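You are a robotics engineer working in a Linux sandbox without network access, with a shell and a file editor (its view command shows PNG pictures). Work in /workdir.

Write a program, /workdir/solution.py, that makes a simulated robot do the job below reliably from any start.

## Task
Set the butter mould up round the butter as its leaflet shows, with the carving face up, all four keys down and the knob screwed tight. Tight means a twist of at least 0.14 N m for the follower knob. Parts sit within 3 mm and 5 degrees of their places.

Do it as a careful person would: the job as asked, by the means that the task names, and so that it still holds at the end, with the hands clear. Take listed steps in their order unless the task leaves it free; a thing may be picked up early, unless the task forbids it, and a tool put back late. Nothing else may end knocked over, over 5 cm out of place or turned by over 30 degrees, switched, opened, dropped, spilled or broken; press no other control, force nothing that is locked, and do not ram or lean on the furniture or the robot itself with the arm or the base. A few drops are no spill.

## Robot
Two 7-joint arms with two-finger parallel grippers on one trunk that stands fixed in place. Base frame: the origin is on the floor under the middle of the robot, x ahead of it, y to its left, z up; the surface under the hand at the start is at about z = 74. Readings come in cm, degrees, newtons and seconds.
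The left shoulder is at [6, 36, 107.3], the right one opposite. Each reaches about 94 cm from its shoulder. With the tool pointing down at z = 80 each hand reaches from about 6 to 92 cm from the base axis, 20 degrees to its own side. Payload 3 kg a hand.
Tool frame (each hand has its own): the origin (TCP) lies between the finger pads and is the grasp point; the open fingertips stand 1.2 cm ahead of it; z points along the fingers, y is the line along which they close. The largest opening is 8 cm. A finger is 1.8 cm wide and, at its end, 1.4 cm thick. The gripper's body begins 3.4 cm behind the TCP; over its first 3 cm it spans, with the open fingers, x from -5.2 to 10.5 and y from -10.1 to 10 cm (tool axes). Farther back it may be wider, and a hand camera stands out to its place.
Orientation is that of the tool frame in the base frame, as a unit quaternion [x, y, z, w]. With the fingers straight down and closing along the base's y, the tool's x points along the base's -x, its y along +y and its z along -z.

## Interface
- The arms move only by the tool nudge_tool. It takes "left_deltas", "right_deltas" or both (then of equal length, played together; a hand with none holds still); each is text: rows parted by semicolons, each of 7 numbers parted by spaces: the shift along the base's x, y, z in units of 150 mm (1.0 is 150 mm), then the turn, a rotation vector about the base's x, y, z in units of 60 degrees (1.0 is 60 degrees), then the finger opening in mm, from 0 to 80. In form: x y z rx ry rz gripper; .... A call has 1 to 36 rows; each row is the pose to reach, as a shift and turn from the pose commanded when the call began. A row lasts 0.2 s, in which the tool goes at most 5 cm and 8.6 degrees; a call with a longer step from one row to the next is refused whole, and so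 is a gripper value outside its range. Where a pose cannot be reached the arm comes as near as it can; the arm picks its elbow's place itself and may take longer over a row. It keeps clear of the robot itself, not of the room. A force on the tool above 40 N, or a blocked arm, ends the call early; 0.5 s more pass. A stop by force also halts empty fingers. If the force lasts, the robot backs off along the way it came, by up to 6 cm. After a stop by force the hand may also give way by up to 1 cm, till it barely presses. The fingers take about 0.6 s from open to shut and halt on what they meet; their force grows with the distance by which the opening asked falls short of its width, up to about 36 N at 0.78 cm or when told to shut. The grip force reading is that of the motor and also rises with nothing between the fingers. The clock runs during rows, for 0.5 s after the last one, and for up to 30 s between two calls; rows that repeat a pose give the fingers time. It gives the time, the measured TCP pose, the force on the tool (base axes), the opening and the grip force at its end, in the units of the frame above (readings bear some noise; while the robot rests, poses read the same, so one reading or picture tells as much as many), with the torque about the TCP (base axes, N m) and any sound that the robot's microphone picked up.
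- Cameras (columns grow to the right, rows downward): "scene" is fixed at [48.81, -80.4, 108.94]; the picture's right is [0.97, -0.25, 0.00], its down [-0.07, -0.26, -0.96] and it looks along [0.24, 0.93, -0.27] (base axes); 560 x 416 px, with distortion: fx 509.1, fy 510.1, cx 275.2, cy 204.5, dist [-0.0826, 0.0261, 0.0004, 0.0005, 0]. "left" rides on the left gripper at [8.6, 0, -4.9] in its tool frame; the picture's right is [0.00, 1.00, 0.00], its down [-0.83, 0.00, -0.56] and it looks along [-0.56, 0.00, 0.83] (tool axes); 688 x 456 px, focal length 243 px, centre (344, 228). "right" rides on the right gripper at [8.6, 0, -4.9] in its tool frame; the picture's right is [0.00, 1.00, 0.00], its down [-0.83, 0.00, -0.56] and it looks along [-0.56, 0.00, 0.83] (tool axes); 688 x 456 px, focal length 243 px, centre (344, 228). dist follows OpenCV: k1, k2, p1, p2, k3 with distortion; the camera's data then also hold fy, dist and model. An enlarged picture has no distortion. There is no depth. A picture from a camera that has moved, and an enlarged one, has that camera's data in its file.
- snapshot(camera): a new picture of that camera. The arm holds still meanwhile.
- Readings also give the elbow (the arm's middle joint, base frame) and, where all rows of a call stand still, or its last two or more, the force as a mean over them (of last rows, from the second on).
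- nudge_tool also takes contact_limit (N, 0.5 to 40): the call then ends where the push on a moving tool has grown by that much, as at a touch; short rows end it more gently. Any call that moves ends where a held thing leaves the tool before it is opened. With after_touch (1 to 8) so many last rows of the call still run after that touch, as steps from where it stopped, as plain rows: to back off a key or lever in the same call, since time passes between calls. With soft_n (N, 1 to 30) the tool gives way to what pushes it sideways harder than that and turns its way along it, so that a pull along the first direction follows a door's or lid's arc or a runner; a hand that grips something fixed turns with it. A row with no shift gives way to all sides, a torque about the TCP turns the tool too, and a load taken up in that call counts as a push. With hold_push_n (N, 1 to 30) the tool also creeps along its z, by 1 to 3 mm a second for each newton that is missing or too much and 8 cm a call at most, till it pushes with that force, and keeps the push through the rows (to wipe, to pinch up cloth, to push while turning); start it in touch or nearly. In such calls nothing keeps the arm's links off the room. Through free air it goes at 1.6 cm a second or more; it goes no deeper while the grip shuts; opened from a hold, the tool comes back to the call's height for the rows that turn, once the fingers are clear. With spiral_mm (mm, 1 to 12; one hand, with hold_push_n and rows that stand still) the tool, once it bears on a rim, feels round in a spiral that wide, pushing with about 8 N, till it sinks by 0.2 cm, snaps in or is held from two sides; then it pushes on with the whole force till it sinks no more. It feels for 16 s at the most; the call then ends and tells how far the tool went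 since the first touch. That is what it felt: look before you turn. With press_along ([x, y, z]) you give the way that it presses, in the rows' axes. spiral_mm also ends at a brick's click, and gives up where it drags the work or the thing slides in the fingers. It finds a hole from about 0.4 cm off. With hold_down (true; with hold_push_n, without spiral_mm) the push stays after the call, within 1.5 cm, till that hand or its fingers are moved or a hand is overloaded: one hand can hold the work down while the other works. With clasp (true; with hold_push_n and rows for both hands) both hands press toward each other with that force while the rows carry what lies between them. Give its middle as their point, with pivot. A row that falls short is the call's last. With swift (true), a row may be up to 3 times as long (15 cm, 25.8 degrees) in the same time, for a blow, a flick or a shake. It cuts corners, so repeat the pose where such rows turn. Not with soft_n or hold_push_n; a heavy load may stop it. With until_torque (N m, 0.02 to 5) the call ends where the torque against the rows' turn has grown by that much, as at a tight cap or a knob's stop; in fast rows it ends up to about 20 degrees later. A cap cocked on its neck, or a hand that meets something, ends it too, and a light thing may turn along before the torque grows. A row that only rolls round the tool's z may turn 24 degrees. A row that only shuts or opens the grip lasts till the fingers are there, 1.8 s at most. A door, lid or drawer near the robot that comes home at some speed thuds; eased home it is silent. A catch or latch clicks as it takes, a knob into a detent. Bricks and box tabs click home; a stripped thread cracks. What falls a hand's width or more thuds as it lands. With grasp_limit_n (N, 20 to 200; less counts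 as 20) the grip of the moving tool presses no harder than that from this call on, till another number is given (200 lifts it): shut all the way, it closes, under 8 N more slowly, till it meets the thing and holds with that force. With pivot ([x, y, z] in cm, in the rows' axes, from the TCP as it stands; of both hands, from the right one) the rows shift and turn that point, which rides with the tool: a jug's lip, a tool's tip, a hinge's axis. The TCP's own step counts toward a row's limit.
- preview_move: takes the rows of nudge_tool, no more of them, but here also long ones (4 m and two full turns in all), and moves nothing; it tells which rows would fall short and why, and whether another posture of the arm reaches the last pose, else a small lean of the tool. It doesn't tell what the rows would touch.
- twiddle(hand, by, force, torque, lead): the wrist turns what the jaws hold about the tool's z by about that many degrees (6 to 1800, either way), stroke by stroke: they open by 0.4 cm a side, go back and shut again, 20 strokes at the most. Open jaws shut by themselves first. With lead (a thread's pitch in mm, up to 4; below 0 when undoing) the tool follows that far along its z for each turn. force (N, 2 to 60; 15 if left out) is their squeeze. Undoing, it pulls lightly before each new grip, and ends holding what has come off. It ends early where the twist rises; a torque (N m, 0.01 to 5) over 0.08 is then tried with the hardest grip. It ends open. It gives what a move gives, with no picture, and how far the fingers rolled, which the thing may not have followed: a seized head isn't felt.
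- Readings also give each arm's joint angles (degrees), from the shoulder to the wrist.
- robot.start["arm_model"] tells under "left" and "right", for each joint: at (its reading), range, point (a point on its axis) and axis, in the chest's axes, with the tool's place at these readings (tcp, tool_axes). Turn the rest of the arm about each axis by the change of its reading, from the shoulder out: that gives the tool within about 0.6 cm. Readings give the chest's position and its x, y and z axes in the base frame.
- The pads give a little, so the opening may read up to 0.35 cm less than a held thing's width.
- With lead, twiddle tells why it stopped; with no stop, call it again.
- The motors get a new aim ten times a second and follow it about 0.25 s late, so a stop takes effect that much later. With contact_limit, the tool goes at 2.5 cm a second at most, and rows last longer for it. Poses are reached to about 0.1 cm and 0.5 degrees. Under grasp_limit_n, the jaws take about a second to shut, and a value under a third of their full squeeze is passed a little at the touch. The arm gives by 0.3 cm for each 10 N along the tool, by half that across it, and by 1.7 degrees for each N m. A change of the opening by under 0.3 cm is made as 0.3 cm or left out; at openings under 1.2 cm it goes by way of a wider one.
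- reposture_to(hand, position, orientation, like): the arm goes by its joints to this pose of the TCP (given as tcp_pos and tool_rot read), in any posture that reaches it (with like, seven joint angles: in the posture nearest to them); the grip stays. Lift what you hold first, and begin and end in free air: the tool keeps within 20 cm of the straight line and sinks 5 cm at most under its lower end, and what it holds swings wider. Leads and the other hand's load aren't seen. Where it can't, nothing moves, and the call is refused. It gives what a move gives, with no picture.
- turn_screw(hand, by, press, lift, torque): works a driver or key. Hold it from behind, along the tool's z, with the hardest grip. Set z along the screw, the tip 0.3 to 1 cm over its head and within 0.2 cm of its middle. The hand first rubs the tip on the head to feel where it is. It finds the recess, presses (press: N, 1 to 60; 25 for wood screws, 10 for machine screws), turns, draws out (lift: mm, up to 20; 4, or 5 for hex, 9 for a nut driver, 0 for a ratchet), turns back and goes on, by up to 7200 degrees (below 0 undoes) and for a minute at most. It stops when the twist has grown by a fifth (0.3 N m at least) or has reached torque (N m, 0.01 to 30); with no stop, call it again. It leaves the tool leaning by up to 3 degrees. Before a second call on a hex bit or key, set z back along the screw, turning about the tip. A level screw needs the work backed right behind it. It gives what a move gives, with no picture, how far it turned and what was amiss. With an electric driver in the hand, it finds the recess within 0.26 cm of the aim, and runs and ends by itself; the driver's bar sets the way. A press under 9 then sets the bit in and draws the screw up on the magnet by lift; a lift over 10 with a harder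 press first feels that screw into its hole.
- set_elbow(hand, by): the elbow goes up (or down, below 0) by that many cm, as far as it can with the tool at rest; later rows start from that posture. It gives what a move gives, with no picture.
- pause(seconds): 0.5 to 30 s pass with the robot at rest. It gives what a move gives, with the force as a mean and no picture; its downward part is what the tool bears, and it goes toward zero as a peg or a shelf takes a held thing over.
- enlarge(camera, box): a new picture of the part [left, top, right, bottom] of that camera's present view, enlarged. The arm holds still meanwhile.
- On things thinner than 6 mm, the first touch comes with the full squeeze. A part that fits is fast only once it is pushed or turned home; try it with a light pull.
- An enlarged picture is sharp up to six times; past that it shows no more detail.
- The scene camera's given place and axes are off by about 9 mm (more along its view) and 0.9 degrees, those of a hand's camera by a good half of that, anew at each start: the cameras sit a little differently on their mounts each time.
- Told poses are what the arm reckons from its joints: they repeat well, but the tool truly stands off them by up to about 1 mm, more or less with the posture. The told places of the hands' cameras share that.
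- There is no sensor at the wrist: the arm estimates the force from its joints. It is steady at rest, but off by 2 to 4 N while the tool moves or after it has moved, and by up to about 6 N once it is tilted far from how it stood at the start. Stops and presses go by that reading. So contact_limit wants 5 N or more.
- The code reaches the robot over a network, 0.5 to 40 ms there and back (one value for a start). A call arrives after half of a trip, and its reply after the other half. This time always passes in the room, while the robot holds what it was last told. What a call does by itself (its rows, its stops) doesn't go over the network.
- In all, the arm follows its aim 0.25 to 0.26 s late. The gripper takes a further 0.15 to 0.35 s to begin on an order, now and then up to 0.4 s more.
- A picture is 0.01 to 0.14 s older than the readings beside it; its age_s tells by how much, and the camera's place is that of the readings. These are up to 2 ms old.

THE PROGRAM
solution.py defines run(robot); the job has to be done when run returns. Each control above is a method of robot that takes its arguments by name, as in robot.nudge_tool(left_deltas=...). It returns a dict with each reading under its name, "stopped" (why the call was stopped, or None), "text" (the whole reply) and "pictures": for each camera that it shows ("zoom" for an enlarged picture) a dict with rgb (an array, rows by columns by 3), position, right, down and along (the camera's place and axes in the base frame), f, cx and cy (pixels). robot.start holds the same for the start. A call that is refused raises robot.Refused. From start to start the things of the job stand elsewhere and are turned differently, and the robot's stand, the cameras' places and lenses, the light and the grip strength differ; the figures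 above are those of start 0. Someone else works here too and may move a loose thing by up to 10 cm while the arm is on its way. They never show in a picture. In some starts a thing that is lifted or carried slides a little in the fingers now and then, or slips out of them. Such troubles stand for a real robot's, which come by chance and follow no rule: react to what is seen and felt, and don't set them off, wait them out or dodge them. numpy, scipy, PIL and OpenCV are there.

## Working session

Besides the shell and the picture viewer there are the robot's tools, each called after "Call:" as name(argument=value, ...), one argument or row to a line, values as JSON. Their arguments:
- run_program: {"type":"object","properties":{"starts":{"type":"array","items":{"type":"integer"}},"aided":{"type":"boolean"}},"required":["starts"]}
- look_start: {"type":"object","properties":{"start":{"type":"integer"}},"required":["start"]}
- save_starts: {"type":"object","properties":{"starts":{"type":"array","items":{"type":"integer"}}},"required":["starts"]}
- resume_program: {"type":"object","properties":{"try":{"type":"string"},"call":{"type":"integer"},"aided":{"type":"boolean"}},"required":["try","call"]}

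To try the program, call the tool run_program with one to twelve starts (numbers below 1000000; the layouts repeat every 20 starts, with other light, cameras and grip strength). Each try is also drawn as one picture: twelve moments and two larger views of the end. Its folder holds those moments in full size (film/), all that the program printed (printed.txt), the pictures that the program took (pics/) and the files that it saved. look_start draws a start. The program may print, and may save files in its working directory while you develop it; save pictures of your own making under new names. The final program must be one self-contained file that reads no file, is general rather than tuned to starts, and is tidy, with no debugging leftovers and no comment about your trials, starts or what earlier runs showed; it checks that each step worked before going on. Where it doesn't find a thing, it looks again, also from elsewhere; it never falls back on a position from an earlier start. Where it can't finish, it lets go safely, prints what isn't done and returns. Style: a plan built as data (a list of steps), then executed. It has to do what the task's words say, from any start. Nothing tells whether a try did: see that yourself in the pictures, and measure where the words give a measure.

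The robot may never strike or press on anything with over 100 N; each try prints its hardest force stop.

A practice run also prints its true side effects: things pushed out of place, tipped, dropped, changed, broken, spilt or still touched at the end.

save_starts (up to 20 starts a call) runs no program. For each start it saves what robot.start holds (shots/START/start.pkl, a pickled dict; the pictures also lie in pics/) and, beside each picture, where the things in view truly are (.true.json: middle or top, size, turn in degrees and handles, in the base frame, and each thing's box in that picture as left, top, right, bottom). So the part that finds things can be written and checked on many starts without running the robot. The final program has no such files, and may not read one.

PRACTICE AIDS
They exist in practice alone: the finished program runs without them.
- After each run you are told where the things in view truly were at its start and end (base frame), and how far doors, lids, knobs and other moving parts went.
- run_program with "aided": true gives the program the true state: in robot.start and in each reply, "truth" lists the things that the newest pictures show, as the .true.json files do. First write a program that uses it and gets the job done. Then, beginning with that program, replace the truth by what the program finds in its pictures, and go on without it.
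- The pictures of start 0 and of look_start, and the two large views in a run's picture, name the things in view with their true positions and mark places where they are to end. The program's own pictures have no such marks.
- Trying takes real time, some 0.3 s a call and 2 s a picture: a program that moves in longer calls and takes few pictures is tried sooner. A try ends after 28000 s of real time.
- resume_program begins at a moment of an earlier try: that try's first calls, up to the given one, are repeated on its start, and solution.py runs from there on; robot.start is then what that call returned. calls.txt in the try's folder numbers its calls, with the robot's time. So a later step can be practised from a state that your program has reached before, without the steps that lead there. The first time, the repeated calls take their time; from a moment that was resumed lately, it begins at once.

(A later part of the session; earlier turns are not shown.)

```bash
cd /workdir; cat src/c_vision.py
```

```text
# ---------------------------------------------------------------- seeing

COARSE, FINE = (0.8, 0.5, 0.25, 0.1, 0.05), (0.3, 0.15, 0.08, 0.05)
SURE, PLAINLY_THERE = 0.68, 0.82
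GAMMA = 2.2


class Mount:
    """How a hand's camera truly sits, as a correction to its told pose (in the camera's axes)."""

    def __init__(self):
        self.error, self.known = np.zeros(6), False


class View:
    """One picture of a hand's camera; the blockers are the robot's own parts that may be in it."""

    def __init__(self, picture, mount, blockers):
        axes = Rotation.from_matrix(np.array([picture[k] for k in ("right", "down", "along")]).T).as_matrix()
        self.told = pose(picture["position"], axes)
        self.f, self.middle = picture["f"], np.array([picture["cx"], picture["cy"]]) - 0.5
        self.rgb = np.asarray(picture["rgb"])[..., :3]
        self.smooth = cv2.GaussianBlur(self.rgb.astype(np.float32), (0, 0), 0.8)
        self.mount, self.blockers = mount, blockers
        self.error = np.zeros(6)

    @property
    def T(self):
        return self.told @ moved(np.eye(4), self.mount.error + self.error)

    @property
    def eye(self):
        return self.T[:3, 3]

    def project(self, points):
        q = apply(inv(self.T), points)
        return q[..., :2] / np.maximum(q[..., 2:], 0.1) * self.f + self.middle

    def shows(self, points, others=(), margin=4):
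        """Which points are in the picture and behind neither the fingers nor the other things."""
        pixels = self.project(points)
        seen = np.all((pixels > margin) & (pixels < np.array(self.rgb.shape[1::-1]) - 1 - margin), axis=1)
        for blockers, grown in ((bodies(others), 0.0), (self.blockers, 0.15)):
            for shape, T in blockers:
                seen[seen] = ~shape.hides(apply(inv(T), self.eye), apply(inv(T), points[seen]), grown)
        return seen

    def edge_points(self, thing, others=()):
        index = thing.shape.outline(apply(inv(thing.T), self.eye))
        return index[self.shows(apply(thing.T, thing.shape.points[index]), [t for t in others if t is not thing])]

    def mean_hue(self, name, points):
        """Not a number where too few of the points show."""
        u, v = self.project(points[self.shows(points)]).round().astype(int).T
        return hue_of(self.smooth[v, u], name).mean() if len(u) > 3 else np.nan

    def across(self, points, tangents):
        """Pixels of edge points, and the unit normals of their edges in the picture."""
        pixels = self.project(points)
        along = unit(self.project(points + 0.01 * tangents) - pixels)
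        return pixels, along[..., ::-1] * [-1, 1]

    def edge_strength(self, pixels, normals, reach):
        """Offsets along the normals, how much of an edge lies at each (0 to 1), and how steeply the light changes there."""
        offsets = np.arange(-reach - 1, reach + 1.01, 0.5)
        line = pixels[:, None] + offsets[:, None] * normals[:, None]
        colours = 0
        for aside in (-2.0, 0.0, 2.0):
            at = (line + aside * (normals[:, ::-1] * [1, -1])[:, None]).astype(np.float32)
            colours = colours + cv2.remap(self.smooth, at[..., 0], at[..., 1], cv2.INTER_LINEAR,
                                          borderMode=cv2.BORDER_REPLICATE) / 3
        level = cv2.blur(colours, (13, 1))[:, 1:-1] + 12
        strength = np.linalg.norm(contrast((colours[:, 2:] - colours[:, :-2]) / level), axis=-1)
        return offsets[1:-1], strength, strength * level.mean(-1) * (colours[:, 1:-1].mean(-1) + 1) ** (GAMMA - 1)


def contrast(change):
    """Relative changes of red, green and blue as one of brightness and two of hue, which count more."""
    return change @ np.array([[0.4, 2.0, 0.0], [0.4, -2.0, -1.0], [0.2, 0.0, 1.0]], np.float32)


def match_edges(view, thing, index, tolerance):
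    """For each edge point the likeliest edge of the picture: its pixel, normal and weight."""
    points = apply(thing.T, thing.shape.points[index])
    pixels, normals = view.across(points, thing.shape.tangents[index] @ thing.T[:3, :3].T)
    scale = view.f / np.linalg.norm(points - view.eye, axis=1)
    sigma = np.maximum(tolerance * scale, 1.2)
    offsets, strength, steepness = view.edge_strength(pixels, normals, min(40, np.ceil(2.5 * sigma.max())))
    before, here, after = strength[:, :-2], strength[:, 1:-1], strength[:, 2:]
    merit = (here >= before) * (here > after) * here ** 2 / (here ** 2 + 0.05 ** 2) * here ** 0.25
    merit = merit * np.exp(-0.5 * (offsets[1:-1] / sigma[:, None]) ** 2)
    k = (np.arange(len(index)), merit.argmax(1))
    a, b, c = [np.log(steepness[k[0], k[1] + i] + 1e-9) for i in range(3)]
    offset = offsets[1:-1][k[1]] + np.clip(0.25 * (a - c) / np.minimum(a - 2 * b + c, -1e-9), -1, 1)
    weight = here[k] ** 2 / (here[k] ** 2 + 0.04 ** 2) * (merit[k] > 0.01)
    return pixels + offset[:, None] * normals, normals, weight * thing.shape.weights[index], sigma


class Prior:
    """What is known of a thing's pose before a fit: its spread along and about the given axes."""

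    def __init__(self, T, shift, turn, axes=np.eye(3)):
        self.T = T
        frame = np.kron(np.eye(2), axes)
        self.information = frame @ np.diag(np.r_[np.broadcast_to(shift, 3), np.broadcast_to(turn, 3)] ** -2.0) @ frame.T


def on_table(thing, spread, slack=1.0):
    """The prior of a thing that lies flat on the table; the slack allows for a camera that is not calibrated."""
    return Prior(flat(*thing.p[:2], TABLE, yaw_of(thing.T)), (spread, spread, 0.08 * slack), (0.15 * slack, 0.15 * slack, 8 * spread))


def loosely_at(thing, shift, turn):
    """The prior of a part; the knob is round, so that no picture tells how it is turned about its axis."""
    return Prior(thing.T, shift, (turn, turn, 0.01 if thing.kind == "knob" else turn), thing.T[:3, :3])


def seated(rider, carrier):
    seat = carrier.T @ rider.seat
    return Prior(seat, *PLAY[rider.kind], seat[:3, :3])


def fit(views, priors, others=(), tolerances=FINE, calibrate=False):
    """Moves the things (the keys of priors, with their riders) until their edges lie on those of the pictures.

    With several views each may shift by the arm's error; with calibrate the cameras' mounts are fitted too.
    Once those are known, the riders may move within their play.
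    Returns for each thing and rider how many of its visible edge points were found, and their number.
    """
    carriers = {t: carrier for carrier in priors for t in [carrier] + carrier.riders}
    scene = list(carriers) + [t for t in others if t not in carriers]
    spreads = {v: np.repeat([0.04, 0.06], 3) for v in views if len(views) > 1}
    spreads.update({v.mount: np.repeat([0.5, 0.6], 3) for v in views if calibrate})
    for stage, tolerance in enumerate(tolerances):
        playing = [t for t in carriers if t not in priors and views[0].mount.known and tolerance <= 0.5]
        if stage % 2 == 0:
            visible = {(v, t): v.edge_points(t, scene) for v in views for t in carriers}
        for _ in range(2):
            matches = [(v, t, i) + match_edges(v, t, i, tolerance) for (v, t), i in visible.items() if len(i)]
            for _ in range(3):
                support = fit_step(matches, carriers, {t: seated(t, carriers[t]) for t in playing} | priors, spreads)
    return support


def fit_step(matches, carriers, priors, spreads):
    slot = {x: slice(6 * i, 6 * i + 6) for i, x in enumerate(list(priors) + list(spreads))}
    H, g = np.zeros((6 * len(slot),) * 2), np.zeros(6 * len(slot))
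    support = {t: np.zeros(2) for t in carriers}
    for view, thing, index, pixels, normals, weight, sigma in matches:
        T = view.T
        points = apply(thing.T, thing.shape.points[index])
        q = apply(inv(T), points)
        miss = np.sum((pixels - view.project(points)) * normals, 1)
        pull = np.c_[normals, -np.sum(normals * q[:, :2], 1) / q[:, 2]] * view.f / q[:, 2:]
        push = pull @ T[:3, :3].T
        J = np.zeros((len(index), len(g)))
        for x in (thing, carriers[thing]):
            if x in slot:
                J[:, slot[x]] = np.c_[push, np.radians(np.cross(points - x.p, push))]
        for x in (view, view.mount):
            if x in slot:
                J[:, slot[x]] = -np.c_[pull, np.radians(np.cross(q, pull))]
        w = weight / (1 + (miss / (0.6 * sigma)) ** 2) ** 2 / np.maximum(sigma, 1.5) ** 2
        H += J.T @ (J * w[:, None])
        g += J.T @ (w * miss)
        support[thing] += np.sum(weight * (np.abs(miss) < 0.9 * sigma)), thing.shape.weights[index].sum()
    for thing, prior in priors.items():
        H[slot[thing], slot[thing]] += prior.information
        g[slot[thing]] += prior.information @ step_between(thing.T, prior.T)
    for x, spread in spreads.items():
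        H[slot[x], slot[x]] += np.diag(spread ** -2.0)
        g[slot[x]] -= x.error / spread ** 2
    step = np.linalg.solve(H, g)
    for thing in priors:
        thing.move_to(moved(thing.T, step[slot[thing]]))
    for x in spreads:
        x.error = x.error + step[slot[x]]
    return support


def share_found(*supports):
    """The share of the visible edges that were found; too few of them count against it.

    Of several things the worst are left out, up to a third of the edges, since they may be off their places.
    """
    supports = np.array(sorted(supports, key=lambda support: support[0] / max(support[1], 1e-6)))
    hits, count = supports[np.cumsum(supports[:, 1]) >= supports[:, 1].sum() / 3].sum(0)
    return hits / max(count, 20.0)


def hue_of(rgb, name):
    r, g, b = np.moveaxis(np.log(rgb + 4), -1, 0)
    blue = np.clip(b - r, -0.3, 0.2)
    return {"red": r - g - 0.6 * (g - b), "yellow": g - b - 1.6 * np.maximum(r - g, 0), "blue": blue,
            "dark": -g, "dark brown": -g - 2 * blue, "white": np.minimum(r, b)}[name]


def onto_level(points, eye, z):
    """Where the rays from the eye through the points meet the level z."""
    return eye + (points - eye) * ((z - eye[2]) / np.minimum(points[..., 2:] - eye[2], -0.1))


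def patch_probes(kind, T, eye):
    """Points that the eye sees within the thing's coloured patch, and points just around it."""
    patch = apply(T, KINDS[kind].patch)
    ring = onto_level(patch, eye, patch[:, 2].mean())
    ring = ring[ConvexHull(ring[:, :2], qhull_options="QJ").vertices]
    ring = np.vstack([ring, ring[:1]])
    run = np.r_[0, np.cumsum(np.linalg.norm(np.diff(ring, axis=0), axis=1))]
    ring = np.array([np.interp(np.linspace(0, run[-1], 16, endpoint=False), run, c) for c in ring.T]).T
    outward = unit(np.cross(np.roll(ring, -1, 0) - np.roll(ring, 1, 0), Z))
    return ring + (ring.mean(0) - ring) * np.tile([0.3, 0.6], 8)[:, None], ring + 0.8 * outward


def hue_merit(picture, kind, T):
    """From -1 to 1: how well the hue of a thing that lies so stands out from what is around it.

    A side and the back of the plate are coloured like the table; they only must not be blue.
    """
    inside, around = patch_probes(kind, T, picture.eye)
    if kind == "side" or kind == "plate" and tilt_of(T) > 60:
        return np.clip(-picture.mean_hue("blue", inside) / 0.3, -1, 0.85)
    hue = KINDS[kind].hue
    return np.clip((picture.mean_hue(hue, inside) - picture.mean_hue(hue, around)) / KINDS[kind].contrast, -1, 1)


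class Overhead:
    """A view redrawn as a map of a part of the table, in which a shape can be slid about."""

    CELL, STRIDE, MARGIN, DIRECTIONS = 0.2, 0.4, 16.0, 12

    def __init__(self, view, middle, reach, known):
        self.view, self.eye, self.middle = view, view.eye, np.r_[middle[:2], TABLE]
        self.shifts = [np.arange(-r, r + 0.01, self.STRIDE) for r in reach]
        self.half = np.add(reach, self.MARGIN)
        xs, ys = [np.arange(-half, half, self.CELL) for half in self.half]
        grid = self.middle + xs[:, None, None] * X + ys[None, :, None] * Y
        pixels = view.project(grid).astype(np.float32)
        detail = max(0.8, 0.4 * self.CELL * view.f / size(self.middle - self.eye))
        picture = cv2.GaussianBlur(view.rgb.astype(np.float32), (0, 0), detail)
        self.rgb = cv2.remap(picture, pixels[..., 0], pixels[..., 1], cv2.INTER_LINEAR, borderMode=cv2.BORDER_REPLICATE)
        coarse = grid[::3, ::3]
        seen = view.shows(coarse.reshape(-1, 3)).reshape(coarse.shape[:2])
        self.seen = seen.repeat(3, 0).repeat(3, 1)[:len(xs), :len(ys)]
        level = cv2.blur(self.rgb, (5, 5)) + 12
        dx, dy = [contrast(np.gradient(self.rgb, axis=k) / level) for k in (0, 1)]
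        angles = np.arange(self.DIRECTIONS) * np.pi / self.DIRECTIONS
        change = np.array([np.linalg.norm(dx * float(np.cos(a)) + dy * float(np.sin(a)), axis=-1) for a in angles])
        change = np.maximum(change - 1.5 * np.roll(change, self.DIRECTIONS // 2, 0), 0)
        edges = np.array([cv2.blur(cv2.dilate(c / (c + 0.05), np.ones((3, 3))), (3, 3)) for c in change])
        self.edges = np.where(self.seen & ~self.explained(known), edges, 0.2).astype(np.float32)
        self.hues = {}

    def cells(self, points, k, shifts):
        """The map's rows (k = 0) or columns in which the points show, for each of their shifts along that axis."""
        scale = (TABLE - self.eye[2]) / np.minimum(points[:, 2:] - self.eye[2], -0.1)
        at = self.eye[k] + (points[:, k:k + 1] + shifts - self.eye[k]) * scale - self.middle[k] + self.half[k]
        return np.clip(at / self.CELL + 0.5, 0, self.seen.shape[k] - 1).astype(int)

    def directions(self, points, tangents):
        along = onto_level(points + 0.01 * tangents, self.eye, 0) - onto_level(points, self.eye, 0)
        return np.round(np.arctan2(along[:, 0], -along[:, 1]) * self.DIRECTIONS / np.pi).astype(int) % self.DIRECTIONS

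    def explained(self, known):
        """For each direction, the cells that hold an edge of a known thing."""
        taken = np.zeros((self.DIRECTIONS,) + self.seen.shape, bool)
        for thing in known:
            index = self.view.edge_points(thing, known)
            points = apply(thing.T, thing.shape.points[index])
            direction = self.directions(points, thing.shape.tangents[index] @ thing.T[:3, :3].T)
            taken[direction, self.cells(points, 0, 0)[:, 0], self.cells(points, 1, 0)[:, 0]] = True
        return maximum_filter(taken, (3, 5, 5), mode=("wrap", "nearest", "nearest"))

    def gather(self, maps, which, points):
        """The mean of the maps at the points, for every shift of the points."""
        rows, columns = [self.cells(points, k, self.shifts[k]) for k in (0, 1)]
        return sum(maps[w][a][:, b] for w, a, b in zip(which, rows, columns)) / len(points)

    def mean_hue(self, name, points):
        if name not in self.hues:
            hue = hue_of(self.rgb, name)
            self.hues[name] = np.where(self.seen, hue, np.median(hue))
        return self.gather(self.hues, [name] * len(points), points)

    def candidates(self, model, any_way_up):
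        """Yields a score and a pose for the best places of a thing like the model, as if it lay on the table."""
        shape, rests, heights = KINDS[model.kind].shape, KINDS[model.kind].rests, (0,)
        if model.riders:
            shape, rests = model.shape_with_riders(), [(rot(Z, yaw_of(model.T) - 45), 90)]
        elif any_way_up:
            rests, heights = [rest for rest in ANY_WAY_UP if abs(rest[0][2, 0]) * shape.half[0] < 5.0], (1, 7)
        for (rest, headings), height in itertools.product(rests, heights):
            poses, best, which = [], -np.inf, 0
            for yaw in np.arange(0, headings, np.clip(45 / shape.radius, 3, 15)):
                R = rot(Z, yaw) @ rest
                T = resting(shape, R, self.middle + height * Z)
                index = shape.outline(apply(inv(T), self.eye))
                low = apply(T, shape.points[index])[:, 2] < TABLE + height + 10
                share = np.cumsum(shape.weights[index] * np.where(low, 1, 0.01))
                index = index[np.searchsorted(share, np.linspace(0, share[-1], 70, endpoint=False))]
                points = apply(T, shape.points[index])
                score = self.gather(self.edges, self.directions(points, shape.tangents[index] @ R.T), points)
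                score += 0.25 * hue_merit(self, model.kind, T)
                best, which = np.maximum(score, best), np.where(score > best, len(poses), which)
                poses.append(T)
            for i, j in np.argwhere(best == maximum_filter(best, 5)):
                T = shifted(poses[which[i, j]], (self.shifts[0][i], self.shifts[1][j], 0))
                centre = apply(T, shape.centre)
                yield best[i, j] - 0.02 * any_way_up * centre[2], shifted(T, onto_level(centre, self.eye, centre[2] - height) - centre)


def raised_onto(thing, eye, others):
    """The pose of a thing on the table, moved toward the eye until it lies on whatever stands there."""
    shifts = np.arange(10, -0.1, -0.2)[:, None] * (eye - thing.centre) / (eye[2] - thing.centre[2])
    feet = np.r_[thing.centre[:2], TABLE - 0.01] + shifts
    inside = np.any([feet[:, 2] < TABLE] + [t.shape.distance(apply(inv(t.T), feet)) < 0 for t in others], axis=0)
    return shifted(thing.T, shifts[inside.argmax()])


def settle(views, thing, others, pooled=np.mean):
    """Fits a roughly placed thing; returns how sure it is that it lies there (about 0 to 1)."""
    slack = 1.0 if views[0].mount.known else 8.0
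    prior = on_table(thing, 1.5, slack) if thing.kind in FITTINGS else Prior(thing.T, (1.5, 1.5, 0.8), (8, 8, 15))
    share = share_found(*fit(views, {thing: prior}, others, COARSE).values())
    merits = [merit for merit in (hue_merit(v, thing.kind, thing.T) for v in views) if np.isfinite(merit)]
    hue = 1.0 if thing.riders else pooled(merits or 0.0)
    others, inner = [t for t in others if t is not thing], apply(thing.T, thing.shape.inner)
    clash = np.any([inner[:, 2] < TABLE] + [t.shape.distance(apply(inv(t.T), inner)) < 0 for t in others], axis=0)
    height = lowest(bodies([thing])) - TABLE
    unreal = max(0.0, clearance(bodies([thing]), bodies(others), height) - 1.0, -height - 0.5)
    return 0.75 * share + 0.25 * hue - 0.5 * max(0.0, clash.mean() - 0.3) - 0.1 * unreal


def refine(views, thing, others):
    """Like settle, for close views, in one of which the hue has to stand out.

    Where the fit stays poor it begins again from a little aside, or with the thing turned over.
    """
    toward_eye, length = unit(views[0].eye - thing.centre), np.eye(3)[np.argmax(thing.shape.half)]
    changes = [(0 * X, np.eye(3))] + [(s * 0.8 * d, np.eye(3)) for d in (X, Y, toward_eye, 2 * toward_eye) for s in (-1, 1)]
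    if thing.kind not in FITTINGS:
        changes += [(0 * X, rot(length, roll) @ rot(X, flip)) for roll in (0, 90, 30, -30, 60, -60) for flip in (0, 180)][1:]
    sureness, best = -np.inf, thing.T
    for _ in range(2):
        start = best
        for aside, turn in changes:
            if sureness < PLAINLY_THERE:
                thing.move_to(shifted(start, aside) @ pose(thing.shape.centre, turn) @ pose(-thing.shape.centre))
                sureness, best = max((sureness, best), (settle(views, thing, others, np.max), thing.T), key=lambda result: result[0])
    thing.move_to(best)
    return sureness


def search(view, model, middle, reach, others, any_way_up):
    """The likeliest things like the model within reach (along x and y) of the middle, each with how sure it is."""
    found = Overhead(view, middle, reach, others).candidates(model, any_way_up)
    results, twins = [], [t for t in others if t.kind == model.kind]
    for _, T in sorted(found, key=lambda candidate: -candidate[0])[:4 if model.riders else 30 if any_way_up else 8]:
        thing = model.copy_at(T)
        if model.kind not in FITTINGS:
            thing.T = raised_onto(thing, view.eye, others)
        sureness = settle([view], thing, others)
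        if all(size(thing.centre - t.centre) > 1 for t in twins):
            results.append((sureness, thing))
    return sorted(results, key=lambda result: -result[0])
```

```bash
cd /workdir; cat src/d_arm.py src/e_grasp.py
```

```text
# ---------------------------------------------------------------- the arms

DOWN = np.diag([-1.0, 1.0, -1.0])
LENS = pose((8.6, 0, -4.9), rot(Y, -34.22) @ rot(Z, 90))
UPPER_ARM, FOREARM, FOREARM_DROOP, WRIST_BACK, WRIST_ASIDE = 32.66, 39.28, 12.1, 20.7, 8.8
LEAST_JAW_STEP, SOFT_GRIP_N, WEAK_JAWS_N = 0.31, 3.0, 23.3
ROW_UNITS = np.repeat([15.0, 60.0], 3)


class Trouble(Exception):
    """Something did not go as planned."""


def square_to(v, axis):
    return unit(v - (v @ axis) * axis)


def lean_and_yaw(T):
    """The tool's orientation as a yaw of the downward tool and then a lean (a rotation vector)."""
    lean = unit(np.cross(-Z, T[:3, 2])) * np.degrees(np.arccos(np.clip(-T[2, 2], -1, 1)))
    return lean, yaw_of(rot(lean, -1.0) @ T[:3, :3] @ DOWN)


def tool_at(p, yaw=0.0, lean=(0, 0, 0)):
    return pose(p, rot(lean, 1.0) @ rot(Z, yaw) @ DOWN)


def backed(T, by):
    return shifted(T, -by * T[:3, 2])


class Hand:
    def __init__(self, robot, name, readings):
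        self.robot, self.name, self.readings = robot, name, readings
        self.side = 1 if name == "left" else -1
        chest = pose(readings["chest position"], np.transpose(readings["chest axes"]))
        self.shoulder = apply(chest, readings["arm_model"][name]["point"][0])
        self.parking = tool_at((52, 44 * self.side, TABLE + 32))
        self.reading_error = np.zeros(6)
        self.aim, self.opening = self.tool, min(self.gap, 8.0)
        self.mount = Mount()
        self.held, self.hold, self.width = None, None, 0.0

    @property
    def tool(self):
        R = Rotation.from_quat(self.readings[self.name + "_tool_rot"]).as_matrix()
        return moved(pose(self.readings[self.name + "_tcp_pos"], R), self.reading_error)

    @property
    def gap(self):
        return self.readings[self.name + "_finger_gap"]

    @property
    def force(self):
        return np.array(self.readings[self.name + "_ft_force"])

    @property
    def grip_force(self):
        return self.readings[self.name + "_grip_force"]

    @property
    def has_lost_hold(self):
        return self.gap < max(self.width - 0.9, self.width / 2) or self.grip_force < 1.0

    @property
    def is_parked(self):
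        return size(step_between(self.aim, self.parking)) < 2

    def bodies(self, T):
        return gripper(T, self.opening) + ([(self.held.shape, T @ self.hold)] if self.held else [])

    def posture(self, T):
        """With the elbow up: the wrist's distance from the shoulder, and the angles of the last three joints."""
        z = T[:3, 2]
        flange = T[:3, 3] - WRIST_BACK * z - self.shoulder
        back = square_to(-flange, z)
        for _ in range(3):
            wrist = flange + WRIST_ASIDE * back
            stretch = size(wrist)
            dip = np.arccos(min(1.0, (FOREARM ** 2 + stretch ** 2 - UPPER_ARM ** 2) / (2 * FOREARM * stretch)))
            dip += np.radians(FOREARM_DROOP)
            forearm = np.cos(dip) * wrist / stretch - np.sin(dip) * square_to(Z, wrist / stretch)
            back = square_to(-forearm, z)
        twist = self.side * np.degrees(np.arctan2(back @ T[:3, 1], back @ T[:3, 0]))
        roll, bend = np.degrees(np.arccos(np.clip([square_to(z, forearm) @ square_to(-Z, forearm), forearm @ z], -1, 1)))
        return stretch, roll, bend, (twist + 225) % 360 - 225

    def reaches(self, T, spare=0.0):
        stretch, roll, bend, twist = self.posture(T)
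        return 30 < stretch < 71.2 - spare and roll < min(70 + bend / 2, 3 * bend) and 15 < bend < 150 and -188 < twist < 98

    def take_in(self, reply):
        self.readings.update(reply)
        if self.held:
            self.held.move_to(self.tool @ self.hold)
        return reply

    def follow(self, poses, **options):
        """Goes through the poses, one a row; returns why it was stopped, or None."""
        while poses:
            count = 1
            while count < min(len(poses), 36) and size(step_between(self.aim, poses[count])[3:]) < 170:
                count += 1
            rows = [np.r_[step_between(self.aim, T) / ROW_UNITS, 10 * self.opening] for T in poses[:count]]
            text = "; ".join(" ".join(f"{v:.5f}" for v in row) for row in rows)
            stopped = self.take_in(self.robot.nudge_tool(**{self.name + "_deltas": text}, **options))["stopped"]
            self.aim = self.tool if stopped else poses[count - 1]
            if stopped:
                return stopped
            poses = poses[count:]
        return None

    def route(self, stations, pace):
        return [T for A, B in zip((self.aim,) + stations, stations) for T in self.way(A, B, pace)]

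    def way(self, A, B, pace=4.0):
        """Poses from A to B along a straight line, turning the way that the last joint allows."""
        (lean_a, yaw_a), (lean_b, yaw_b) = lean_and_yaw(A), lean_and_yaw(B)
        twist = self.side * (self.posture(B)[3] - self.posture(A)[3])
        turn = yaw_b - yaw_a + 360 * round((twist - yaw_b + yaw_a) / 360)
        count = int(max(size(B[:3, 3] - A[:3, 3]) / pace, (abs(turn) + size(lean_b - lean_a)) / min(8.0, 5 * pace))) + 1
        return [tool_at(A[:3, 3] + u * (B[:3, 3] - A[:3, 3]), yaw_a + u * turn, lean_a + u * (lean_b - lean_a))
                for u in np.arange(1, count + 1) / count]

    def feel(self, *stations, limit=8.0, pace=0.5):
        """Goes slowly by way of the stations and stops at a touch; returns whether it was stopped."""
        return self.follow(self.route(stations, pace), contact_limit=limit) is not None

    def reach_in(self, *stations):
        """Feels its way to the last station, trying once more after a touch; returns whether it got there."""
        if self.feel(*stations):
            self.feel(stations[-1])
        return size((self.tool - stations[-1])[:3, 3]) < 0.3

    def go(self, *stations, pace=4.0):
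        """Goes through free air by way of the stations."""
        for _ in range(3):
            stopped = self.follow(self.route(stations, pace))
            if stopped:
                raise Trouble(f"the {self.name} hand {stopped}")
            if is_near(self.tool, stations[-1], 0.2, 1.0):
                return
            self.aim, stations = self.tool, stations[-1:]
        raise Trouble(f"the {self.name} hand did not get where it was sent")

    def unwind(self):
        """Goes to the parking place by the joints, in a posture like that of the start."""
        self.take_in(self.robot.reposture_to(hand=self.name, position=self.parking[:3, 3].tolist(),
                                             orientation=Rotation.from_matrix(self.parking[:3, :3]).as_quat().tolist(),
                                             like=self.robot.start[self.name + "_joint angles"]))
        self.aim = self.tool

    def grip(self, opening, **options):
        self.opening = float(np.clip(opening, 0, 8))
        self.follow([self.aim], **options)

    def open_if_empty(self):
        if not self.held:
            self.opening = 8.0

    def squeeze(self, opening):
        """Opens, and shuts to that opening by a last step that is the least the jaws make; returns grip forces read in turn."""
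        at = self.aim
        self.grip(opening + 1.0, grasp_limit_n=20)
        for self.opening, T in ((opening + LEAST_JAW_STEP, backed(at, 0.2)), (opening, at)):
            self.follow([T])
            time.sleep(0.8)
        forces = []
        while len(forces) < 4 and min(forces, default=np.inf) > SOFT_GRIP_N - 0.7:
            self.take_in(self.robot.pause(seconds=0.5))
            forces.append(self.grip_force)
        return forces

    def grip_gently(self, width, strength):
        """Shuts on something soft again and again, each time further, until it holds.

        Jaws that are stopped well short of the opening asked may answer with most of their force, so strong ones
        go on by a hair at a time once they touch. Weak ones hold only with a deep squeeze, and go there at once.
        """
        weak, least = strength < WEAK_JAWS_N, width - 0.52
        opening, enough = (width - 0.22, SOFT_GRIP_N) if weak else (width + 0.06, min(SOFT_GRIP_N, 0.12 * strength))
        for _ in range(10 if weak else 120):
            forces = self.squeeze(opening)
            if len(forces) == 4 and np.mean(forces) > enough and np.ptp(forces) < 2.5 and opening < width - 0.03:
                return
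            opening = (opening + least) / 2 if weak else max(least, opening - (0.003 if forces[-1] > 0.7 else 0.02))
        raise Trouble("the fingers get no hold")

    def window(self, points):
        """The part of the camera's picture that holds the points; None where that is nearly all of it."""
        wide = self.robot.start["pictures"][self.name]
        q = apply(inv(self.tool @ LENS), points)
        pixels = q[:, :2] / np.maximum(q[:, 2:], 0.1) * wide["f"] + [wide["cx"], wide["cy"]]
        frame = np.array(np.shape(wide["rgb"])[1::-1])
        low, high = np.clip(pixels.min(0) - 20, 0, frame), np.clip(pixels.max(0) + 20, 0, frame)
        share = max(0.25, ((high - low) / frame).max())
        corner = np.clip((low + high - share * frame) / 2, 0, (1 - share) * frame)
        return [int(v) for v in np.r_[corner, corner + share * frame]] if share < 0.8 else None

    def view(self, other, points=None):
        """A picture of this hand's camera, enlarged round the points if any are given.

        From then on the tool's pose is reckoned as the camera's is, so that it agrees with what is seen.
        """
        window = points is not None and self.window(points)
        if window:
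            picture = self.robot.enlarge(camera=self.name, box=window)["pictures"]["zoom"]
        else:
            picture = self.robot.snapshot(camera=self.name)["pictures"][self.name]
        own = fingers(self.tool, self.gap) + [(PALM, backed(self.tool, 0.3))]
        view = View(picture, self.mount, own + gripper(other.tool, other.gap))
        self.aim = view.told @ inv(LENS)
        self.reading_error += step_between(self.tool, self.aim)
        self.take_in({})
        return view


def viewpoint(target, distance, heading, slant=22.0):
    """The tool pose whose camera sees the target clear of the fingers, its line of sight slanting toward the heading."""
    R = rot(Z, heading) @ rot(Y, -slant) @ rot(Z, 90) @ rot(X, 180)
    return pose(target - distance * R[:, 2], R @ rot(X, -12)) @ inv(LENS)


# ---------------------------------------------------------------- choosing grasps

ROUND = circle(1, 0, 12)[:6]

# Where a part can be pinched: the TCP's deepest place, the closing axis, the width and a cost.
# It is fitted with one of the first sort; those of the second only serve to pick it up when it lies otherwise.
PINCHES = {
    "end": ([((0, 0, 6.5), X, 1.8, 0)],
            [((0, 0, 2.4), Y, 6.0, 0), ((0, 0, 3.7), Z, 7.4, 2), ((0, 0, 1.8), X, 1.8, 1)]),
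    "side": ([((x, 0, 5.55), Y, 1.4, abs(x)) for x in (0, -2, 2)],
             [((x, 0, 3.2), Z, 6.4, abs(x) / 4) for x in (0, -4.5, 4.5)] + [((x, 0, 1.0), Y, 1.4, 1) for x in (-3, 3)]),
    "key": ([((0, 0, 4.45), X, 2.2, 0), ((0, 0, 4.45), Y, 0.8, 2)],
            [((0, 0, 1.6), X, 0.8, 0), ((0, 0, 1.6), Y, 0.8, 0), ((0, 0, 2.8), Z, 5.6, 3)]),
    "plate": ([((x, 0, 1.68), Y, 5.8, abs(x) / 2) for x in np.arange(-4.0, 4.1)],
              [((x, 0, 0.55), Y, 5.8, abs(x) / 4) for x in (0, -3, 3, -5.7, 5.7)] + [((x, 0, 0.6), Z, 1.2, 0) for x in (-3, 3)]),
    "butter": ([((x, 0, 2.3), Y, 5.4, 2 * abs(x)) for x in (0, -1, 1)],
               [((0, 0, 2.1), Z, 4.2, 0)] + [((x, 0, z), Y, 5.4, 2 * abs(x)) for x in (0, -1, 1, -2, 2) for z in (1.6, 2.6)]),
    "follower": ([((x, 0, 2.5), Y, 2.2, abs(x)) for x in (0, -2, 2)],
                 [((x, 0, 0.6), Y, 5.8, 0) for x in (0, -3, 3)] + [((x, 0, 1.2), Z, 2.4, 1) for x in (-2.5, 2.5)]),
    "knob": ([((0, 0, 3.3), across, 3.6, 0) for across in ROUND],
             [((0, 0, z), across, width, cost) for z, width, cost in ((0.6, 2.4, 0), (3.1, 3.6, 2)) for across in ROUND]
             + [((0, 0, 2.2), Z, 4.4, 3)]),
}
HALF_TURN = [flat(0, 0, 0, yaw) for yaw in (0, 180)]
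SYMMETRIES = {kind: HALF_TURN for kind in PINCHES}
SYMMETRIES["knob"] = [flat(0, 0, 0, yaw) for yaw in range(0, 360, 30)]
APPROACH = 4.5


class Grasp:
    """The tool's pose in a part's frame.

    Where the arm cannot come in square, the pads are slanted by a roll till the part comes free and turns square to them.
    """

    def __init__(self, T, width, cost, roll=0.0):
        self.T, self.width, self.cost, self.roll = T, width, cost, roll
        self.aside, self.span, self.opening = 0.0, width, None

    def tool(self, part_pose):
        return part_pose @ self.T @ pose(R=rot(X, self.roll)) @ pose(self.aside * Y)

    def keep_above(self, level, part):
        """Goes less deep where a fingertip would come below the level."""
        tool = self.tool(part.T)
        self.T = backed(self.T, max(0.0, level - lowest(fingers(tool, self.width + 0.8))) / -tool[2, 2])

    def centre_on(self, part):
        """Centres the pads on what lies between them; returns whether both get enough of a bearing."""
        if part.kind == "knob" and size(self.T[:2, 3]) > 0.8:
            return False
        depths, across = np.meshgrid(np.arange(1.2, -1.0, -0.15), np.arange(-4.0, 4.01, 0.05), indexing="ij")
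        inside = part.shape.distance(apply(self.tool(np.eye(4)), np.stack([0 * across, across, depths], -1))) < 0
        sides = [np.where(inside, s * across, -9).max(1) for s in (1, -1)]
        if self.roll:
            self.aside, self.span = (sides[0].max() - sides[1].max()) / 2, sides[0].max() + sides[1].max()
        bearing = min(0.15 * np.sum(side > max(side.max() - 0.6, self.width / 2 - 0.9)) for side in sides)
        return bearing > (1.1 if part.kind == "butter" else 0.4 if part.kind == "key" else 0.5)


def grasps(kind, for_fitting):
    pitches = range(-180, 180, 15) if not for_fitting else (0,) if kind == "knob" else range(-30, 31, 10)
    backs = (0, 0.12) if kind == "plate" and for_fitting else (0, 0.5, 0.95)
    for point, across, width, cost in PINCHES[kind][0 if for_fitting else 1]:
        along = Y if across is Z else -Z
        for closing, pitch, back in itertools.product((across, -across), pitches, backs):
            R = np.c_[np.cross(closing, along), closing, along] @ rot(Y, pitch)
            yield Grasp(backed(pose(point, R), back), width, cost + 2 * back + for_fitting * abs(pitch) / 8)


def top_edge_grasps():
    for pitch, closing in itertools.product((0, -10, 10, -20, 20), (Y, -Y)):
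        yield Grasp(pose((0, 0, 6.7 + abs(pitch) / 120), np.c_[np.cross(closing, -Z), closing, -Z] @ rot(Y, pitch)), 1.4, 0)


def has_room(tool, gap, obstacles, room):
    """Whether the gripper keeps that far off the obstacles and the table; its body needs more than its fingers."""
    hand = gripper(tool, gap)
    needs = ((hand[:2], room), (hand[2:], room + 0.3))
    return (all(lowest(some) - TABLE > need for some, need in needs)
            and all(clearance(some, obstacles, need) >= need for some, need in needs))


def opening_for(grasp, part_pose, part, obstacles, room=0.15):
    """The widest of a few openings with which the hand can come in, or None."""
    tool = grasp.tool(part_pose)
    if clearance(gripper(grasp.T, grasp.width + 0.3), [(part.shape, np.eye(4))], 1.0) < 0.1:
        return None
    for spare in (2.6, 1.6, 0.8):
        opening = min(8.0, grasp.span + spare)
        if all(has_room(backed(tool, by), opening, obstacles + [(part.shape, part_pose)], room) for by in (0, 1.5, APPROACH)):
            return opening
    return None


class Target:
    """A part's place on its base, and the stations (shifts from that place) through which it goes home."""

    def __init__(self, base, place, stations):
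        self.base, self.place, self.stations = base, place, stations

    def pose(self, shift=(0, 0, 0)):
        return self.base.T @ shifted(self.place, shift)

    @property
    def midway(self):
        """The station half along the last stretch."""
        return (self.stations[-2] + self.stations[-1]) / 2

    def way_out(self, part):
        """The shift that draws a part back along the last stretch of its way home; none if it is not on that stretch."""
        here = apply(inv(self.base.T), part.p) - self.place[:3, 3]
        outward = unit(self.stations[-2] - self.stations[-1])
        left = (self.stations[-2] - here) @ outward
        on_it = left > 0 and size(np.cross(here, outward)) < 0.6 and here @ outward > -0.6
        return self.base.T[:3, :3] @ outward * left * on_it

    def turned_for(self, hand, part, grasp, obstacles, room=0.1):
        """This target with the part turned so that the hand can fit it with that grasp, or None."""
        options, last = [], self.midway if part.kind == "side" else 0 * Z
        for symmetry in SYMMETRIES[part.kind]:
            target = Target(self.base, self.place @ symmetry, self.stations)
            tools = [target.pose(shift) @ grasp.T for shift in [last, 12 * Z] + self.stations[:-1]]
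            if all(hand.reaches(tool) for tool in tools):
                camera_outside = size((apply(tools[0], LENS[:3, 3]) - self.base.p)[:2])
                options.append((abs(hand.posture(tools[0])[3] + 45) / 100 - camera_outside / 4, tools, target))
        for _, tools, target in sorted(options, key=lambda option: option[0]):
            if all(has_room(tool, grasp.width + 0.6, obstacles, room) for tool in tools):
                return target
        return None


def picks(hands, part, obstacles, choices, wanted):
    """Yields each hand and grasp that can take the part where it lies and is wanted, the best first."""
    options, unwanted, floor = [], set(), max(TABLE, lowest(bodies([part])))
    for grasp, roll in itertools.product(choices, range(-28, 29, 4)):
        lean = np.degrees(np.arccos(np.clip(-(part.T[2, :3] @ grasp.T[:3, :3] @ (0, -np.sin(np.radians(roll)), np.cos(np.radians(roll)))), -1, 1)))
        if lean < 62:
            cost = grasp.cost + abs(roll) / 3 + lean / 20
            options += [(cost + size(part.p - hand.shoulder) / 5, hand, grasp, roll) for hand in hands]
    for _, hand, square, roll in sorted(options, key=lambda option: option[0]):
        grasp = Grasp(square.T, square.width, square.cost, roll)
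        if (hand, square) not in unwanted and hand.reaches(grasp.tool(part.T), -0.7):
            grasp.keep_above(floor + 0.2, part)
            if grasp.centre_on(part) and all(hand.reaches(shifted(grasp.tool(part.T), up * Z)) for up in (0, 10)):
                grasp.opening = opening_for(grasp, part.T, part, obstacles)
            if grasp.opening and wanted(hand, grasp):
                yield hand, grasp
            elif grasp.opening:
                unwanted.add((hand, square))


def hooks(hands, part, others):
    """Yields a hand, an opening and the tool's stations for sliding the part toward that hand.

    Both fingertips go behind the part; where they do not reach so far, the open fingers stand astride it.
    """
    hand, obstacles = min(hands, key=lambda hand: size(part.p - hand.shoulder)), bodies(others)
    inward = square_to(hand.shoulder - part.p, Z)
    ways = [square_to(s * axis, Z) for axis in part.T[:3, :3].T for s in (1, -1) if abs(axis[2]) < 0.6]
    points = apply(part.T, part.shape.corners) - part.centre
    for astride, way in itertools.product((0, 1, -1), sorted((way for way in ways if way @ inward > 0.5), key=lambda way: -way @ inward)):
        yaw, ahead = np.degrees(np.arctan2(-way[1], -way[0])) + 90 * astride, points @ way
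        front_foot = part.centre[2] + points[ahead > 0, 2].min()
        back_top = points[ahead < ahead.min() + 0.5, 2].max()
        opening = 8.0 if astride else np.clip(0.45 * np.ptp(points @ np.cross(way, Z)) - 1.5, 0, 6)
        steps = [t for t in others if t.kind in FITTINGS and apply(t.T, t.shape.corners)[:, 2].max() < front_foot + 0.2]
        rise = max(0.0, min(front_foot, TABLE + 1.3) - lowest(bodies([part]))) * Z
        walls = bodies([t for t in others if t not in steps])
        room = min(0.3, clearance(bodies([part]), walls) - 0.05)
        for length in (9.0, 7.0, 5.0, 3.5):
            if any(clearance([(part.shape, shifted(part.T, d * way))], walls) < room for d in np.arange(1.0, length + 1)):
                continue
            for lean, depth in itertools.product(range(0, 33, 4), (1.0, 0.6, 0.2, -0.2, -0.5)):
                at_edge = tool_at(part.centre + ahead.min() * way + (back_top - depth) * Z, yaw, lean * np.cross(Z, way))
                behind = (shifted(at_edge @ pose(astride * 4.7 * Y), -d * way) for d in np.arange(0.6, 3.0, 0.15))
                tool = next((T for T in behind if clearance(fingers(T, opening), bodies([part])) > 0.4), at_edge)
                tools = [tool_at(tool[:3, 3] + d * way + rise * (d > 1), yaw, max(0.0, lean - 2.5 * d) * np.cross(Z, way))
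                         for d in (0.0, 0.6, 3.0, length)]
                if (all(hand.reaches(T) and has_room(T, opening, obstacles, 0.15) for T in tools + [backed(tool, APPROACH)])
                        and has_room(shifted(tool, 0.5 * way), opening, bodies([part]), -0.2)):
                    yield hand, opening, tools


def presses(hands, part, obstacles):
    """Yields each hand and pose in which it can set its shut fingertips on top of the part, the most upright first."""
    long_axis = part.T[:3, np.argmax(part.shape.half)] * [1, 1, 0] * part.shape.half.max()
    columns = [part.centre + share * long_axis + np.arange(12, -12, -0.05)[:, None] * Z for share in (0, 0.4, -0.4, 0.8, -0.8)]
    tops = [inside[0] for inside in (c[part.shape.distance(apply(inv(part.T), c)) < 0] for c in columns) if len(inside)]
    leans = [0 * X] + [lean * axis for lean in (15, 30, 42) for axis in circle(1, 0, 8)]
    for lean, top, yaw in itertools.product(leans, tops, range(0, 360, 30)):
        tool = backed(tool_at(top, yaw, lean), 1.2 + size(lean) / 60)
        for hand in sorted(hands, key=lambda hand: size(top - hand.shoulder)):
            if all(hand.reaches(T) and has_room(T, 0, obstacles, 0.1) for T in (tool, backed(tool, APPROACH))):
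                yield hand, tool


def drags(hands, part, others):
    """Yields a hand, where it presses on the part, and a slide; first those after which the part can be picked."""
    obstacles, choices, in_vain = bodies(others), list(grasps(part.kind, True)) + list(grasps(part.kind, False)), []
    face = max((s * axis for axis in part.T[:3, :3].T for s in (1, -1)), key=Z.dot)
    ways = [d + max(0.0, -(face @ d) / face[2]) * Z for d in sorted(circle(1, 0, 16), key=X.dot)]
    ways += [s * axis * [1, 1, 0] for axis in part.T[:3, :3].T for s in (1, -1) if abs(axis[2]) < 0.3]
    room = clearance(bodies([part]), obstacles, 0.0) - 0.05
    pressed = list(itertools.islice(presses(hands, part, obstacles), 150))
    for length, way in itertools.product((4, 7, 10), ways):
        path = [d * way + 0.2 * Z for d in range(1, length + 1)]
        if all(clearance([(part.shape, shifted(part.T, shift))], obstacles, 0.0) > room for shift in path):
            for hand, tool in pressed:
                if all(hand.reaches(shifted(tool, shift)) and has_room(shifted(tool, shift), 0, obstacles, 0.1) for shift in path[::-3]):
                    if any(picks(hands, part.copy_at(shifted(part.T, (length - 1.5) * way)), obstacles, choices, lambda *_: True)):
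                        yield hand, tool, length * way * [1, 1, 0]
                    in_vain.append((hand, tool, length * way * [1, 1, 0]))
                    break
    yield from sorted(in_vain, key=lambda drag: drag[2] @ X - size(drag[2]))


def spot_for(hand, part, hold, obstacles):
    """A pose on the bare table in front of the robot at which the hand can lay the part down, or None."""
    rests = [R @ S[:3, :3] for R, _ in KINDS[part.kind].rests for S in SYMMETRIES[part.kind]]
    rests = sorted(rests, key=lambda R: (R @ hold[:3, :3].T)[2, 2])[:3] + [DOWN @ hold[:3, :3]]
    spots = [(x, y, TABLE) for x in range(44, 70, 4) for y in range(-40, 41, 4)]
    spots.sort(key=lambda spot: size(np.subtract(spot[:2], (50, 16 * hand.side))))
    for rest, spot in itertools.product(rests, spots):
        for yaw in range(0, 360, 45):
            T = resting(part.shape, rot(Z, yaw) @ rest, np.array(spot))
            tool = T @ inv(hold)
            if lowest(gripper(tool, hand.width + 1)) < TABLE + 0.1:
                break
            if (hand.reaches(tool, 3) and hand.reaches(shifted(tool, 12 * Z), 3) and clearance([(part.shape, T)], obstacles, 5) > 4
                    and clearance(gripper(tool, 8), obstacles) > 1):
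                return T
    return None


def meeting_pose(giver, given, taker, taken):
    """A pose in mid-air at which both hands can hold the part, each coming from its own side; or None."""
    apart = unit((taken.T - given.T)[:3, 2]) * giver.side
    mean = (taken.T + given.T)[:3, 2]
    down = square_to(mean + 0.01 * given.T[:3, 0], apart)
    for lean in (20, 0, 40, 60, 90, 120, 150, 180, 210, 240, 270, 300, 330):
        for yaw in (0, -20, 20):
            R = rot(Z, yaw) @ rot(Y, -lean) @ DOWN @ np.array([np.cross(apart, down), apart, down])
            T = pose(np.array([58, 0, TABLE + 27]) - R @ taken.T[:3, 3], R)
            tools = ((giver, T @ given.T), (taker, T @ taken.T), (taker, backed(T @ taken.T, 10)))
            if all(hand.reaches(tool) and tool[2, 2] < 0.1 for hand, tool in tools):
                return T
    return None


def hands_apart(one, other):
    """Whether two grippers keep clear of each other; their bodies need more room than their fingers."""
    return clearance(one[2:], other[2:], 1.0) > 0.8 and clearance(one, other, 0.4) > 0.3


def handover(giver, given, taker, part, target, obstacles):
    """The taker's grasp and the meeting pose for passing the part on so that it can be fitted, or None."""
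    for taken in sorted(grasps(part.kind, True), key=lambda grasp: grasp.cost):
        taken.opening = min(8.0, taken.width + 1.8)
        moments = ((given.width, taken.opening, 0), (given.width, taken.opening, 3), (given.width, taken.width, 0),
                   (given.width + 1.0, taken.width, 0))
        if (taken.T[:3, 2] @ given.T[:3, 2] < 0.3 and taken.centre_on(part)
                and all(hands_apart(gripper(given.T, a), gripper(backed(taken.T, back), b)) for a, b, back in moments)):
            meeting = meeting_pose(giver, given, taker, taken)
            if meeting is not None and target.turned_for(taker, part, taken, obstacles):
                return taken, meeting
    return None
```

```bash
cd /workdir; cat src/f_bench.py
```

```text
# ---------------------------------------------------------------- keeping track of things

WORK_AREA = np.array([66.0, 0.0, TABLE])


class Bench:
    """The two hands, and all that is known of the things on the table."""

    def __init__(self, robot):
        readings = dict(robot.start)
        self.hands = [Hand(robot, name, readings) for name in ("left", "right")]
        self.things = []

    def other(self, hand):
        return self.hands[hand is self.hands[0]]

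    def all(self, kind):
        return [t for t in self.things if t.kind == kind]

    def besides(self, thing):
        return [t for t in self.things if t is not thing and t not in thing.riders]

    def carrier(self, part):
        return next((t for t in self.things if part in t.riders), None)

    def loosen(self, part):
        if self.carrier(part):
            self.carrier(part).riders.remove(part)

    # ------------------------------------------------ getting about

    def travel(self, hand, T):
        """Goes to T by way of a level above everything on the table, with the other hand out of the way."""
        self.park(self.other(hand))
        self.cross(hand, T)

    def cross(self, hand, T):
        tops = [apply(t.T, t.shape.corners)[:, 2].max() for t in self.things if t.kind != "leaflet" and t is not hand.held]
        hang = max(P[2, 3] - lowest(hand.bodies(P)) for P in [hand.aim] + hand.way(hand.aim, T))
        level = max(tops + [TABLE + 10]) + 2.0 + hang
        start, end = [shifted(P, max(0.0, level - P[2, 3]) * Z) for P in (hand.aim, T)]
        hand.go(start, end, pace=3.0 if hand.held else 4.0)
        if end[2, 3] > T[2, 3] and hand.feel(T):
            raise Trouble(f"the {hand.name} hand met something on its way down")

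    def park(self, hand):
        if not hand.is_parked:
            self.cross(hand, hand.parking)

    def view(self, hand, *things):
        points = np.vstack([t.centre + corners(*[t.shape.radius * 0.7 + 1.5] * 3) for t in things]) if things else None
        return hand.view(self.other(hand), points)

    def look_at(self, point, distance, turn=0, slant=22, hand=None):
        """Brings a camera to where it sees the point, turned that far from the line from its shoulder."""
        hand = hand or min(self.hands, key=lambda h: (h.held is not None, size(point - h.shoulder)))
        out = (point - hand.shoulder) * [1, 1, 0]
        heading = np.degrees(np.arctan2(out[1], out[0])) - turn * hand.side
        changes = itertools.product(range(-16, 60, 2), (0, 6, 12, 18), (0, 30, -30, 60))
        tools = (viewpoint(point - short * unit(out), distance, heading - more * hand.side, slant - steeper)
                 for short, steeper, more in sorted(changes, key=lambda change: np.abs(change) @ [1, 0.5, 0.2]))
        tool = next((T for T in tools if hand.reaches(T, 2.0)), None)
        if tool is None:
            raise Trouble("no camera can be brought there")
        hand.open_if_empty()
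        self.travel(hand, tool)
        return hand

    # ------------------------------------------------ finding

    def overviews(self, turn=0):
        views = []
        for hand in self.hands:
            hand.open_if_empty()
            self.cross(hand, viewpoint(WORK_AREA + 27 * hand.side * Y, 46, -turn * hand.side, 10 if turn == 0 else 22))
        for hand in self.hands:
            views.append(self.view(hand))
        return views

    def best_in(self, views, model, others, middle=None, reach=(32, 36), any_way_up=False):
        """The thing like the model that agrees best with all the views, and how sure it is."""
        found = []
        for view in views[:4]:
            around = middle if middle is not None else np.r_[WORK_AREA[0] + 28 * (model.kind == "leaflet"), 0.6 * view.eye[1]]
            results = search(view, model, around, reach, others, any_way_up)[:4 if any_way_up else 2]
            if model.kind == "rack" and not model.riders:
                results = [(settle([view], rack, others), rack) for _, bare in results for rack in filled_racks(bare)]
            found += results
        found.sort(key=lambda result: -result[0])
        if len(views) > 1 and views[0].mount.known:
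            found = [(settle(views, thing, others), thing) for _, thing in found[:8 if any_way_up else 5]]
        return max(found, key=lambda result: result[0], default=(0.0, None))

    def find(self, kinds, views=()):
        """Adds a thing of each kind to what is known, looking from other sides while one is missing; returns the last views."""
        for turn in (0, 40, -40, 0):
            views = views or self.overviews(turn)
            for kind in kinds:
                if not self.all(kind):
                    sureness, thing = self.best_in(views, Thing(kind, np.eye(4)), self.things)
                    if sureness > (0.55 if kind in FITTINGS else SURE):
                        self.things += [thing] + thing.riders
                    elif kind == "rack":
                        break
            missing = [kind for kind in kinds if not self.all(kind) and kind not in ("board", "leaflet")]
            if not missing:
                return views
            views = ()
        raise Trouble("not found: " + ", ".join(missing))

    def survey(self):
        """Works out how the hands' cameras truly sit, and finds everything."""
        self.things = []
        overviews = self.find(["rack", "sole", "board"])
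        views = [self.calibrate(hand, overview) for hand, overview in zip(self.hands, overviews)]
        views = [view for pair in zip(*views) for view in pair]
        self.things = [t for t in self.things if t.kind != "board" or settle(views, t, self.things) > 0.6]
        self.find(["board", "plate", "butter", "follower", "knob", "leaflet"], views)

    def calibrate(self, hand, overview):
        sole, views = self.all("sole")[0], [overview]
        for _ in range(3):
            for turn, slant in ((0, 25), (80, 30), (170, 12)):
                views.append(self.view(self.look_at(sole.centre, 27, turn, slant, hand)))
            priors = {t: on_table(t, 1.0) for t in self.things if t.kind in FITTINGS[:3]}
            fit(views, priors, self.things, (1.2, 0.8) + COARSE, calibrate=True)
            if all(share_found(*fit([v], {t: Prior(t.T, 1e-3, 1e-3) for t in priors}, self.things, (0.1,)).values()) > 0.55
                   for v in views[-3:]):
                hand.mount.known = True
                return views
            hand.mount.error, hand.mount.known, views = np.zeros(6), False, []
            for thing in priors:
                self.relocate(thing)
        raise Trouble(f"the {hand.name} camera's pictures do not agree")

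    def confirm(self, view, thing, earlier=()):
        """Refits a thing near where it was, along with earlier views of it; returns whether it is still there."""
        carrier = self.carrier(thing) or thing
        before = {t: t.T for t in [carrier] + carrier.riders}
        prior = on_table(carrier, 0.5) if carrier.kind in FITTINGS else loosely_at(carrier, 0.5, 4.0)
        support = fit([view], {carrier: prior}, self.things, (0.5, 0.3) + FINE[1:])
        there = share_found(*support.values()) > 0.55 and (thing is carrier or support[thing][0] > 0.45 * support[thing][1])
        if not there or earlier:
            there = there and (not earlier or is_near(before[carrier], carrier.T, 0.5, 5.0))
            for t, T in before.items():
                t.T = T
        if there and earlier:
            fit([view] + list(earlier), {carrier: prior}, self.things)
        return there

    def look_closely(self, thing, turns):
        """Fits a thing to close views from two sides; returns how sure that is, the pose and the views."""
        views = [self.view(self.look_at(thing.centre, 16 + thing.shape.radius, turn, 28), thing) for turn in turns]
        return refine(views, thing, self.things), thing.T, views

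    def examine(self, thing, turns=(0, 90)):
        """Makes sure that a thing is where it was, or else looks for it; returns close views of it."""
        before = thing.T
        sureness, _, views = self.look_closely(thing, turns)
        if sureness > (SURE if thing.kind in FITTINGS else PLAINLY_THERE):
            return views
        thing.move_to(before)
        return self.relocate(thing)

    def likely_spots(self, thing):
        """Yields places where a lost thing may be, with a side to look from: where it was, and what overviews suggest."""
        for turn, overview_turn in ((0, 0), (60, 40)):
            yield thing.centre, turn
            found = self.best_in(self.overviews(overview_turn), thing, self.besides(thing))[1]
            if found:
                yield found.centre, turn

    def relocate(self, thing):
        """Looks for a thing that is not where it was; returns close views of it."""
        carrier = self.carrier(thing)
        if carrier:
            self.relocate(carrier)
            if self.confirm(self.view(self.look_at(thing.centre, 24), thing), thing):
                return []
            self.loosen(thing)
        others, last, results = self.besides(thing), thing.T, [(0.0, thing.T, [])]
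        for spot, turn in self.likely_spots(thing):
            views = [self.view(self.look_at(np.r_[spot[:2], TABLE], 22 + thing.shape.radius, turn + more, 12)) for more in (0, 90)]
            sureness, found = self.best_in(views, thing, others, spot, (16, 16))
            if sureness < 0.78 and thing.kind not in FITTINGS:
                askew = self.best_in(views, thing, others, spot, (16, 16), any_way_up=True)
                sureness, found = askew if askew[0] > sureness + 0.02 else (sureness, found)
            if sureness > 0.5:
                thing.move_to(turned_like(found.T, last))
                results.append(self.look_closely(thing, (turn, turn + 90)))
                thing.move_to(last)
            if results[-1][0] > PLAINLY_THERE:
                break
        sureness, T, views = max(results, key=lambda result: result[0])
        if sureness < SURE:
            raise Trouble(f"the {thing.kind} cannot be found")
        thing.move_to(T)
        return views


def filled_racks(bare):
    """The rack with its parts in their slots, both ways round."""
    for S in HALF_TURN:
        rack = Thing("rack", bare.T @ S)
        for kind, slots in RACK_SLOTS.items():
            for slot in slots:
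                rack.carry(Thing(kind, rack.T @ slot), slot)
        yield rack
```

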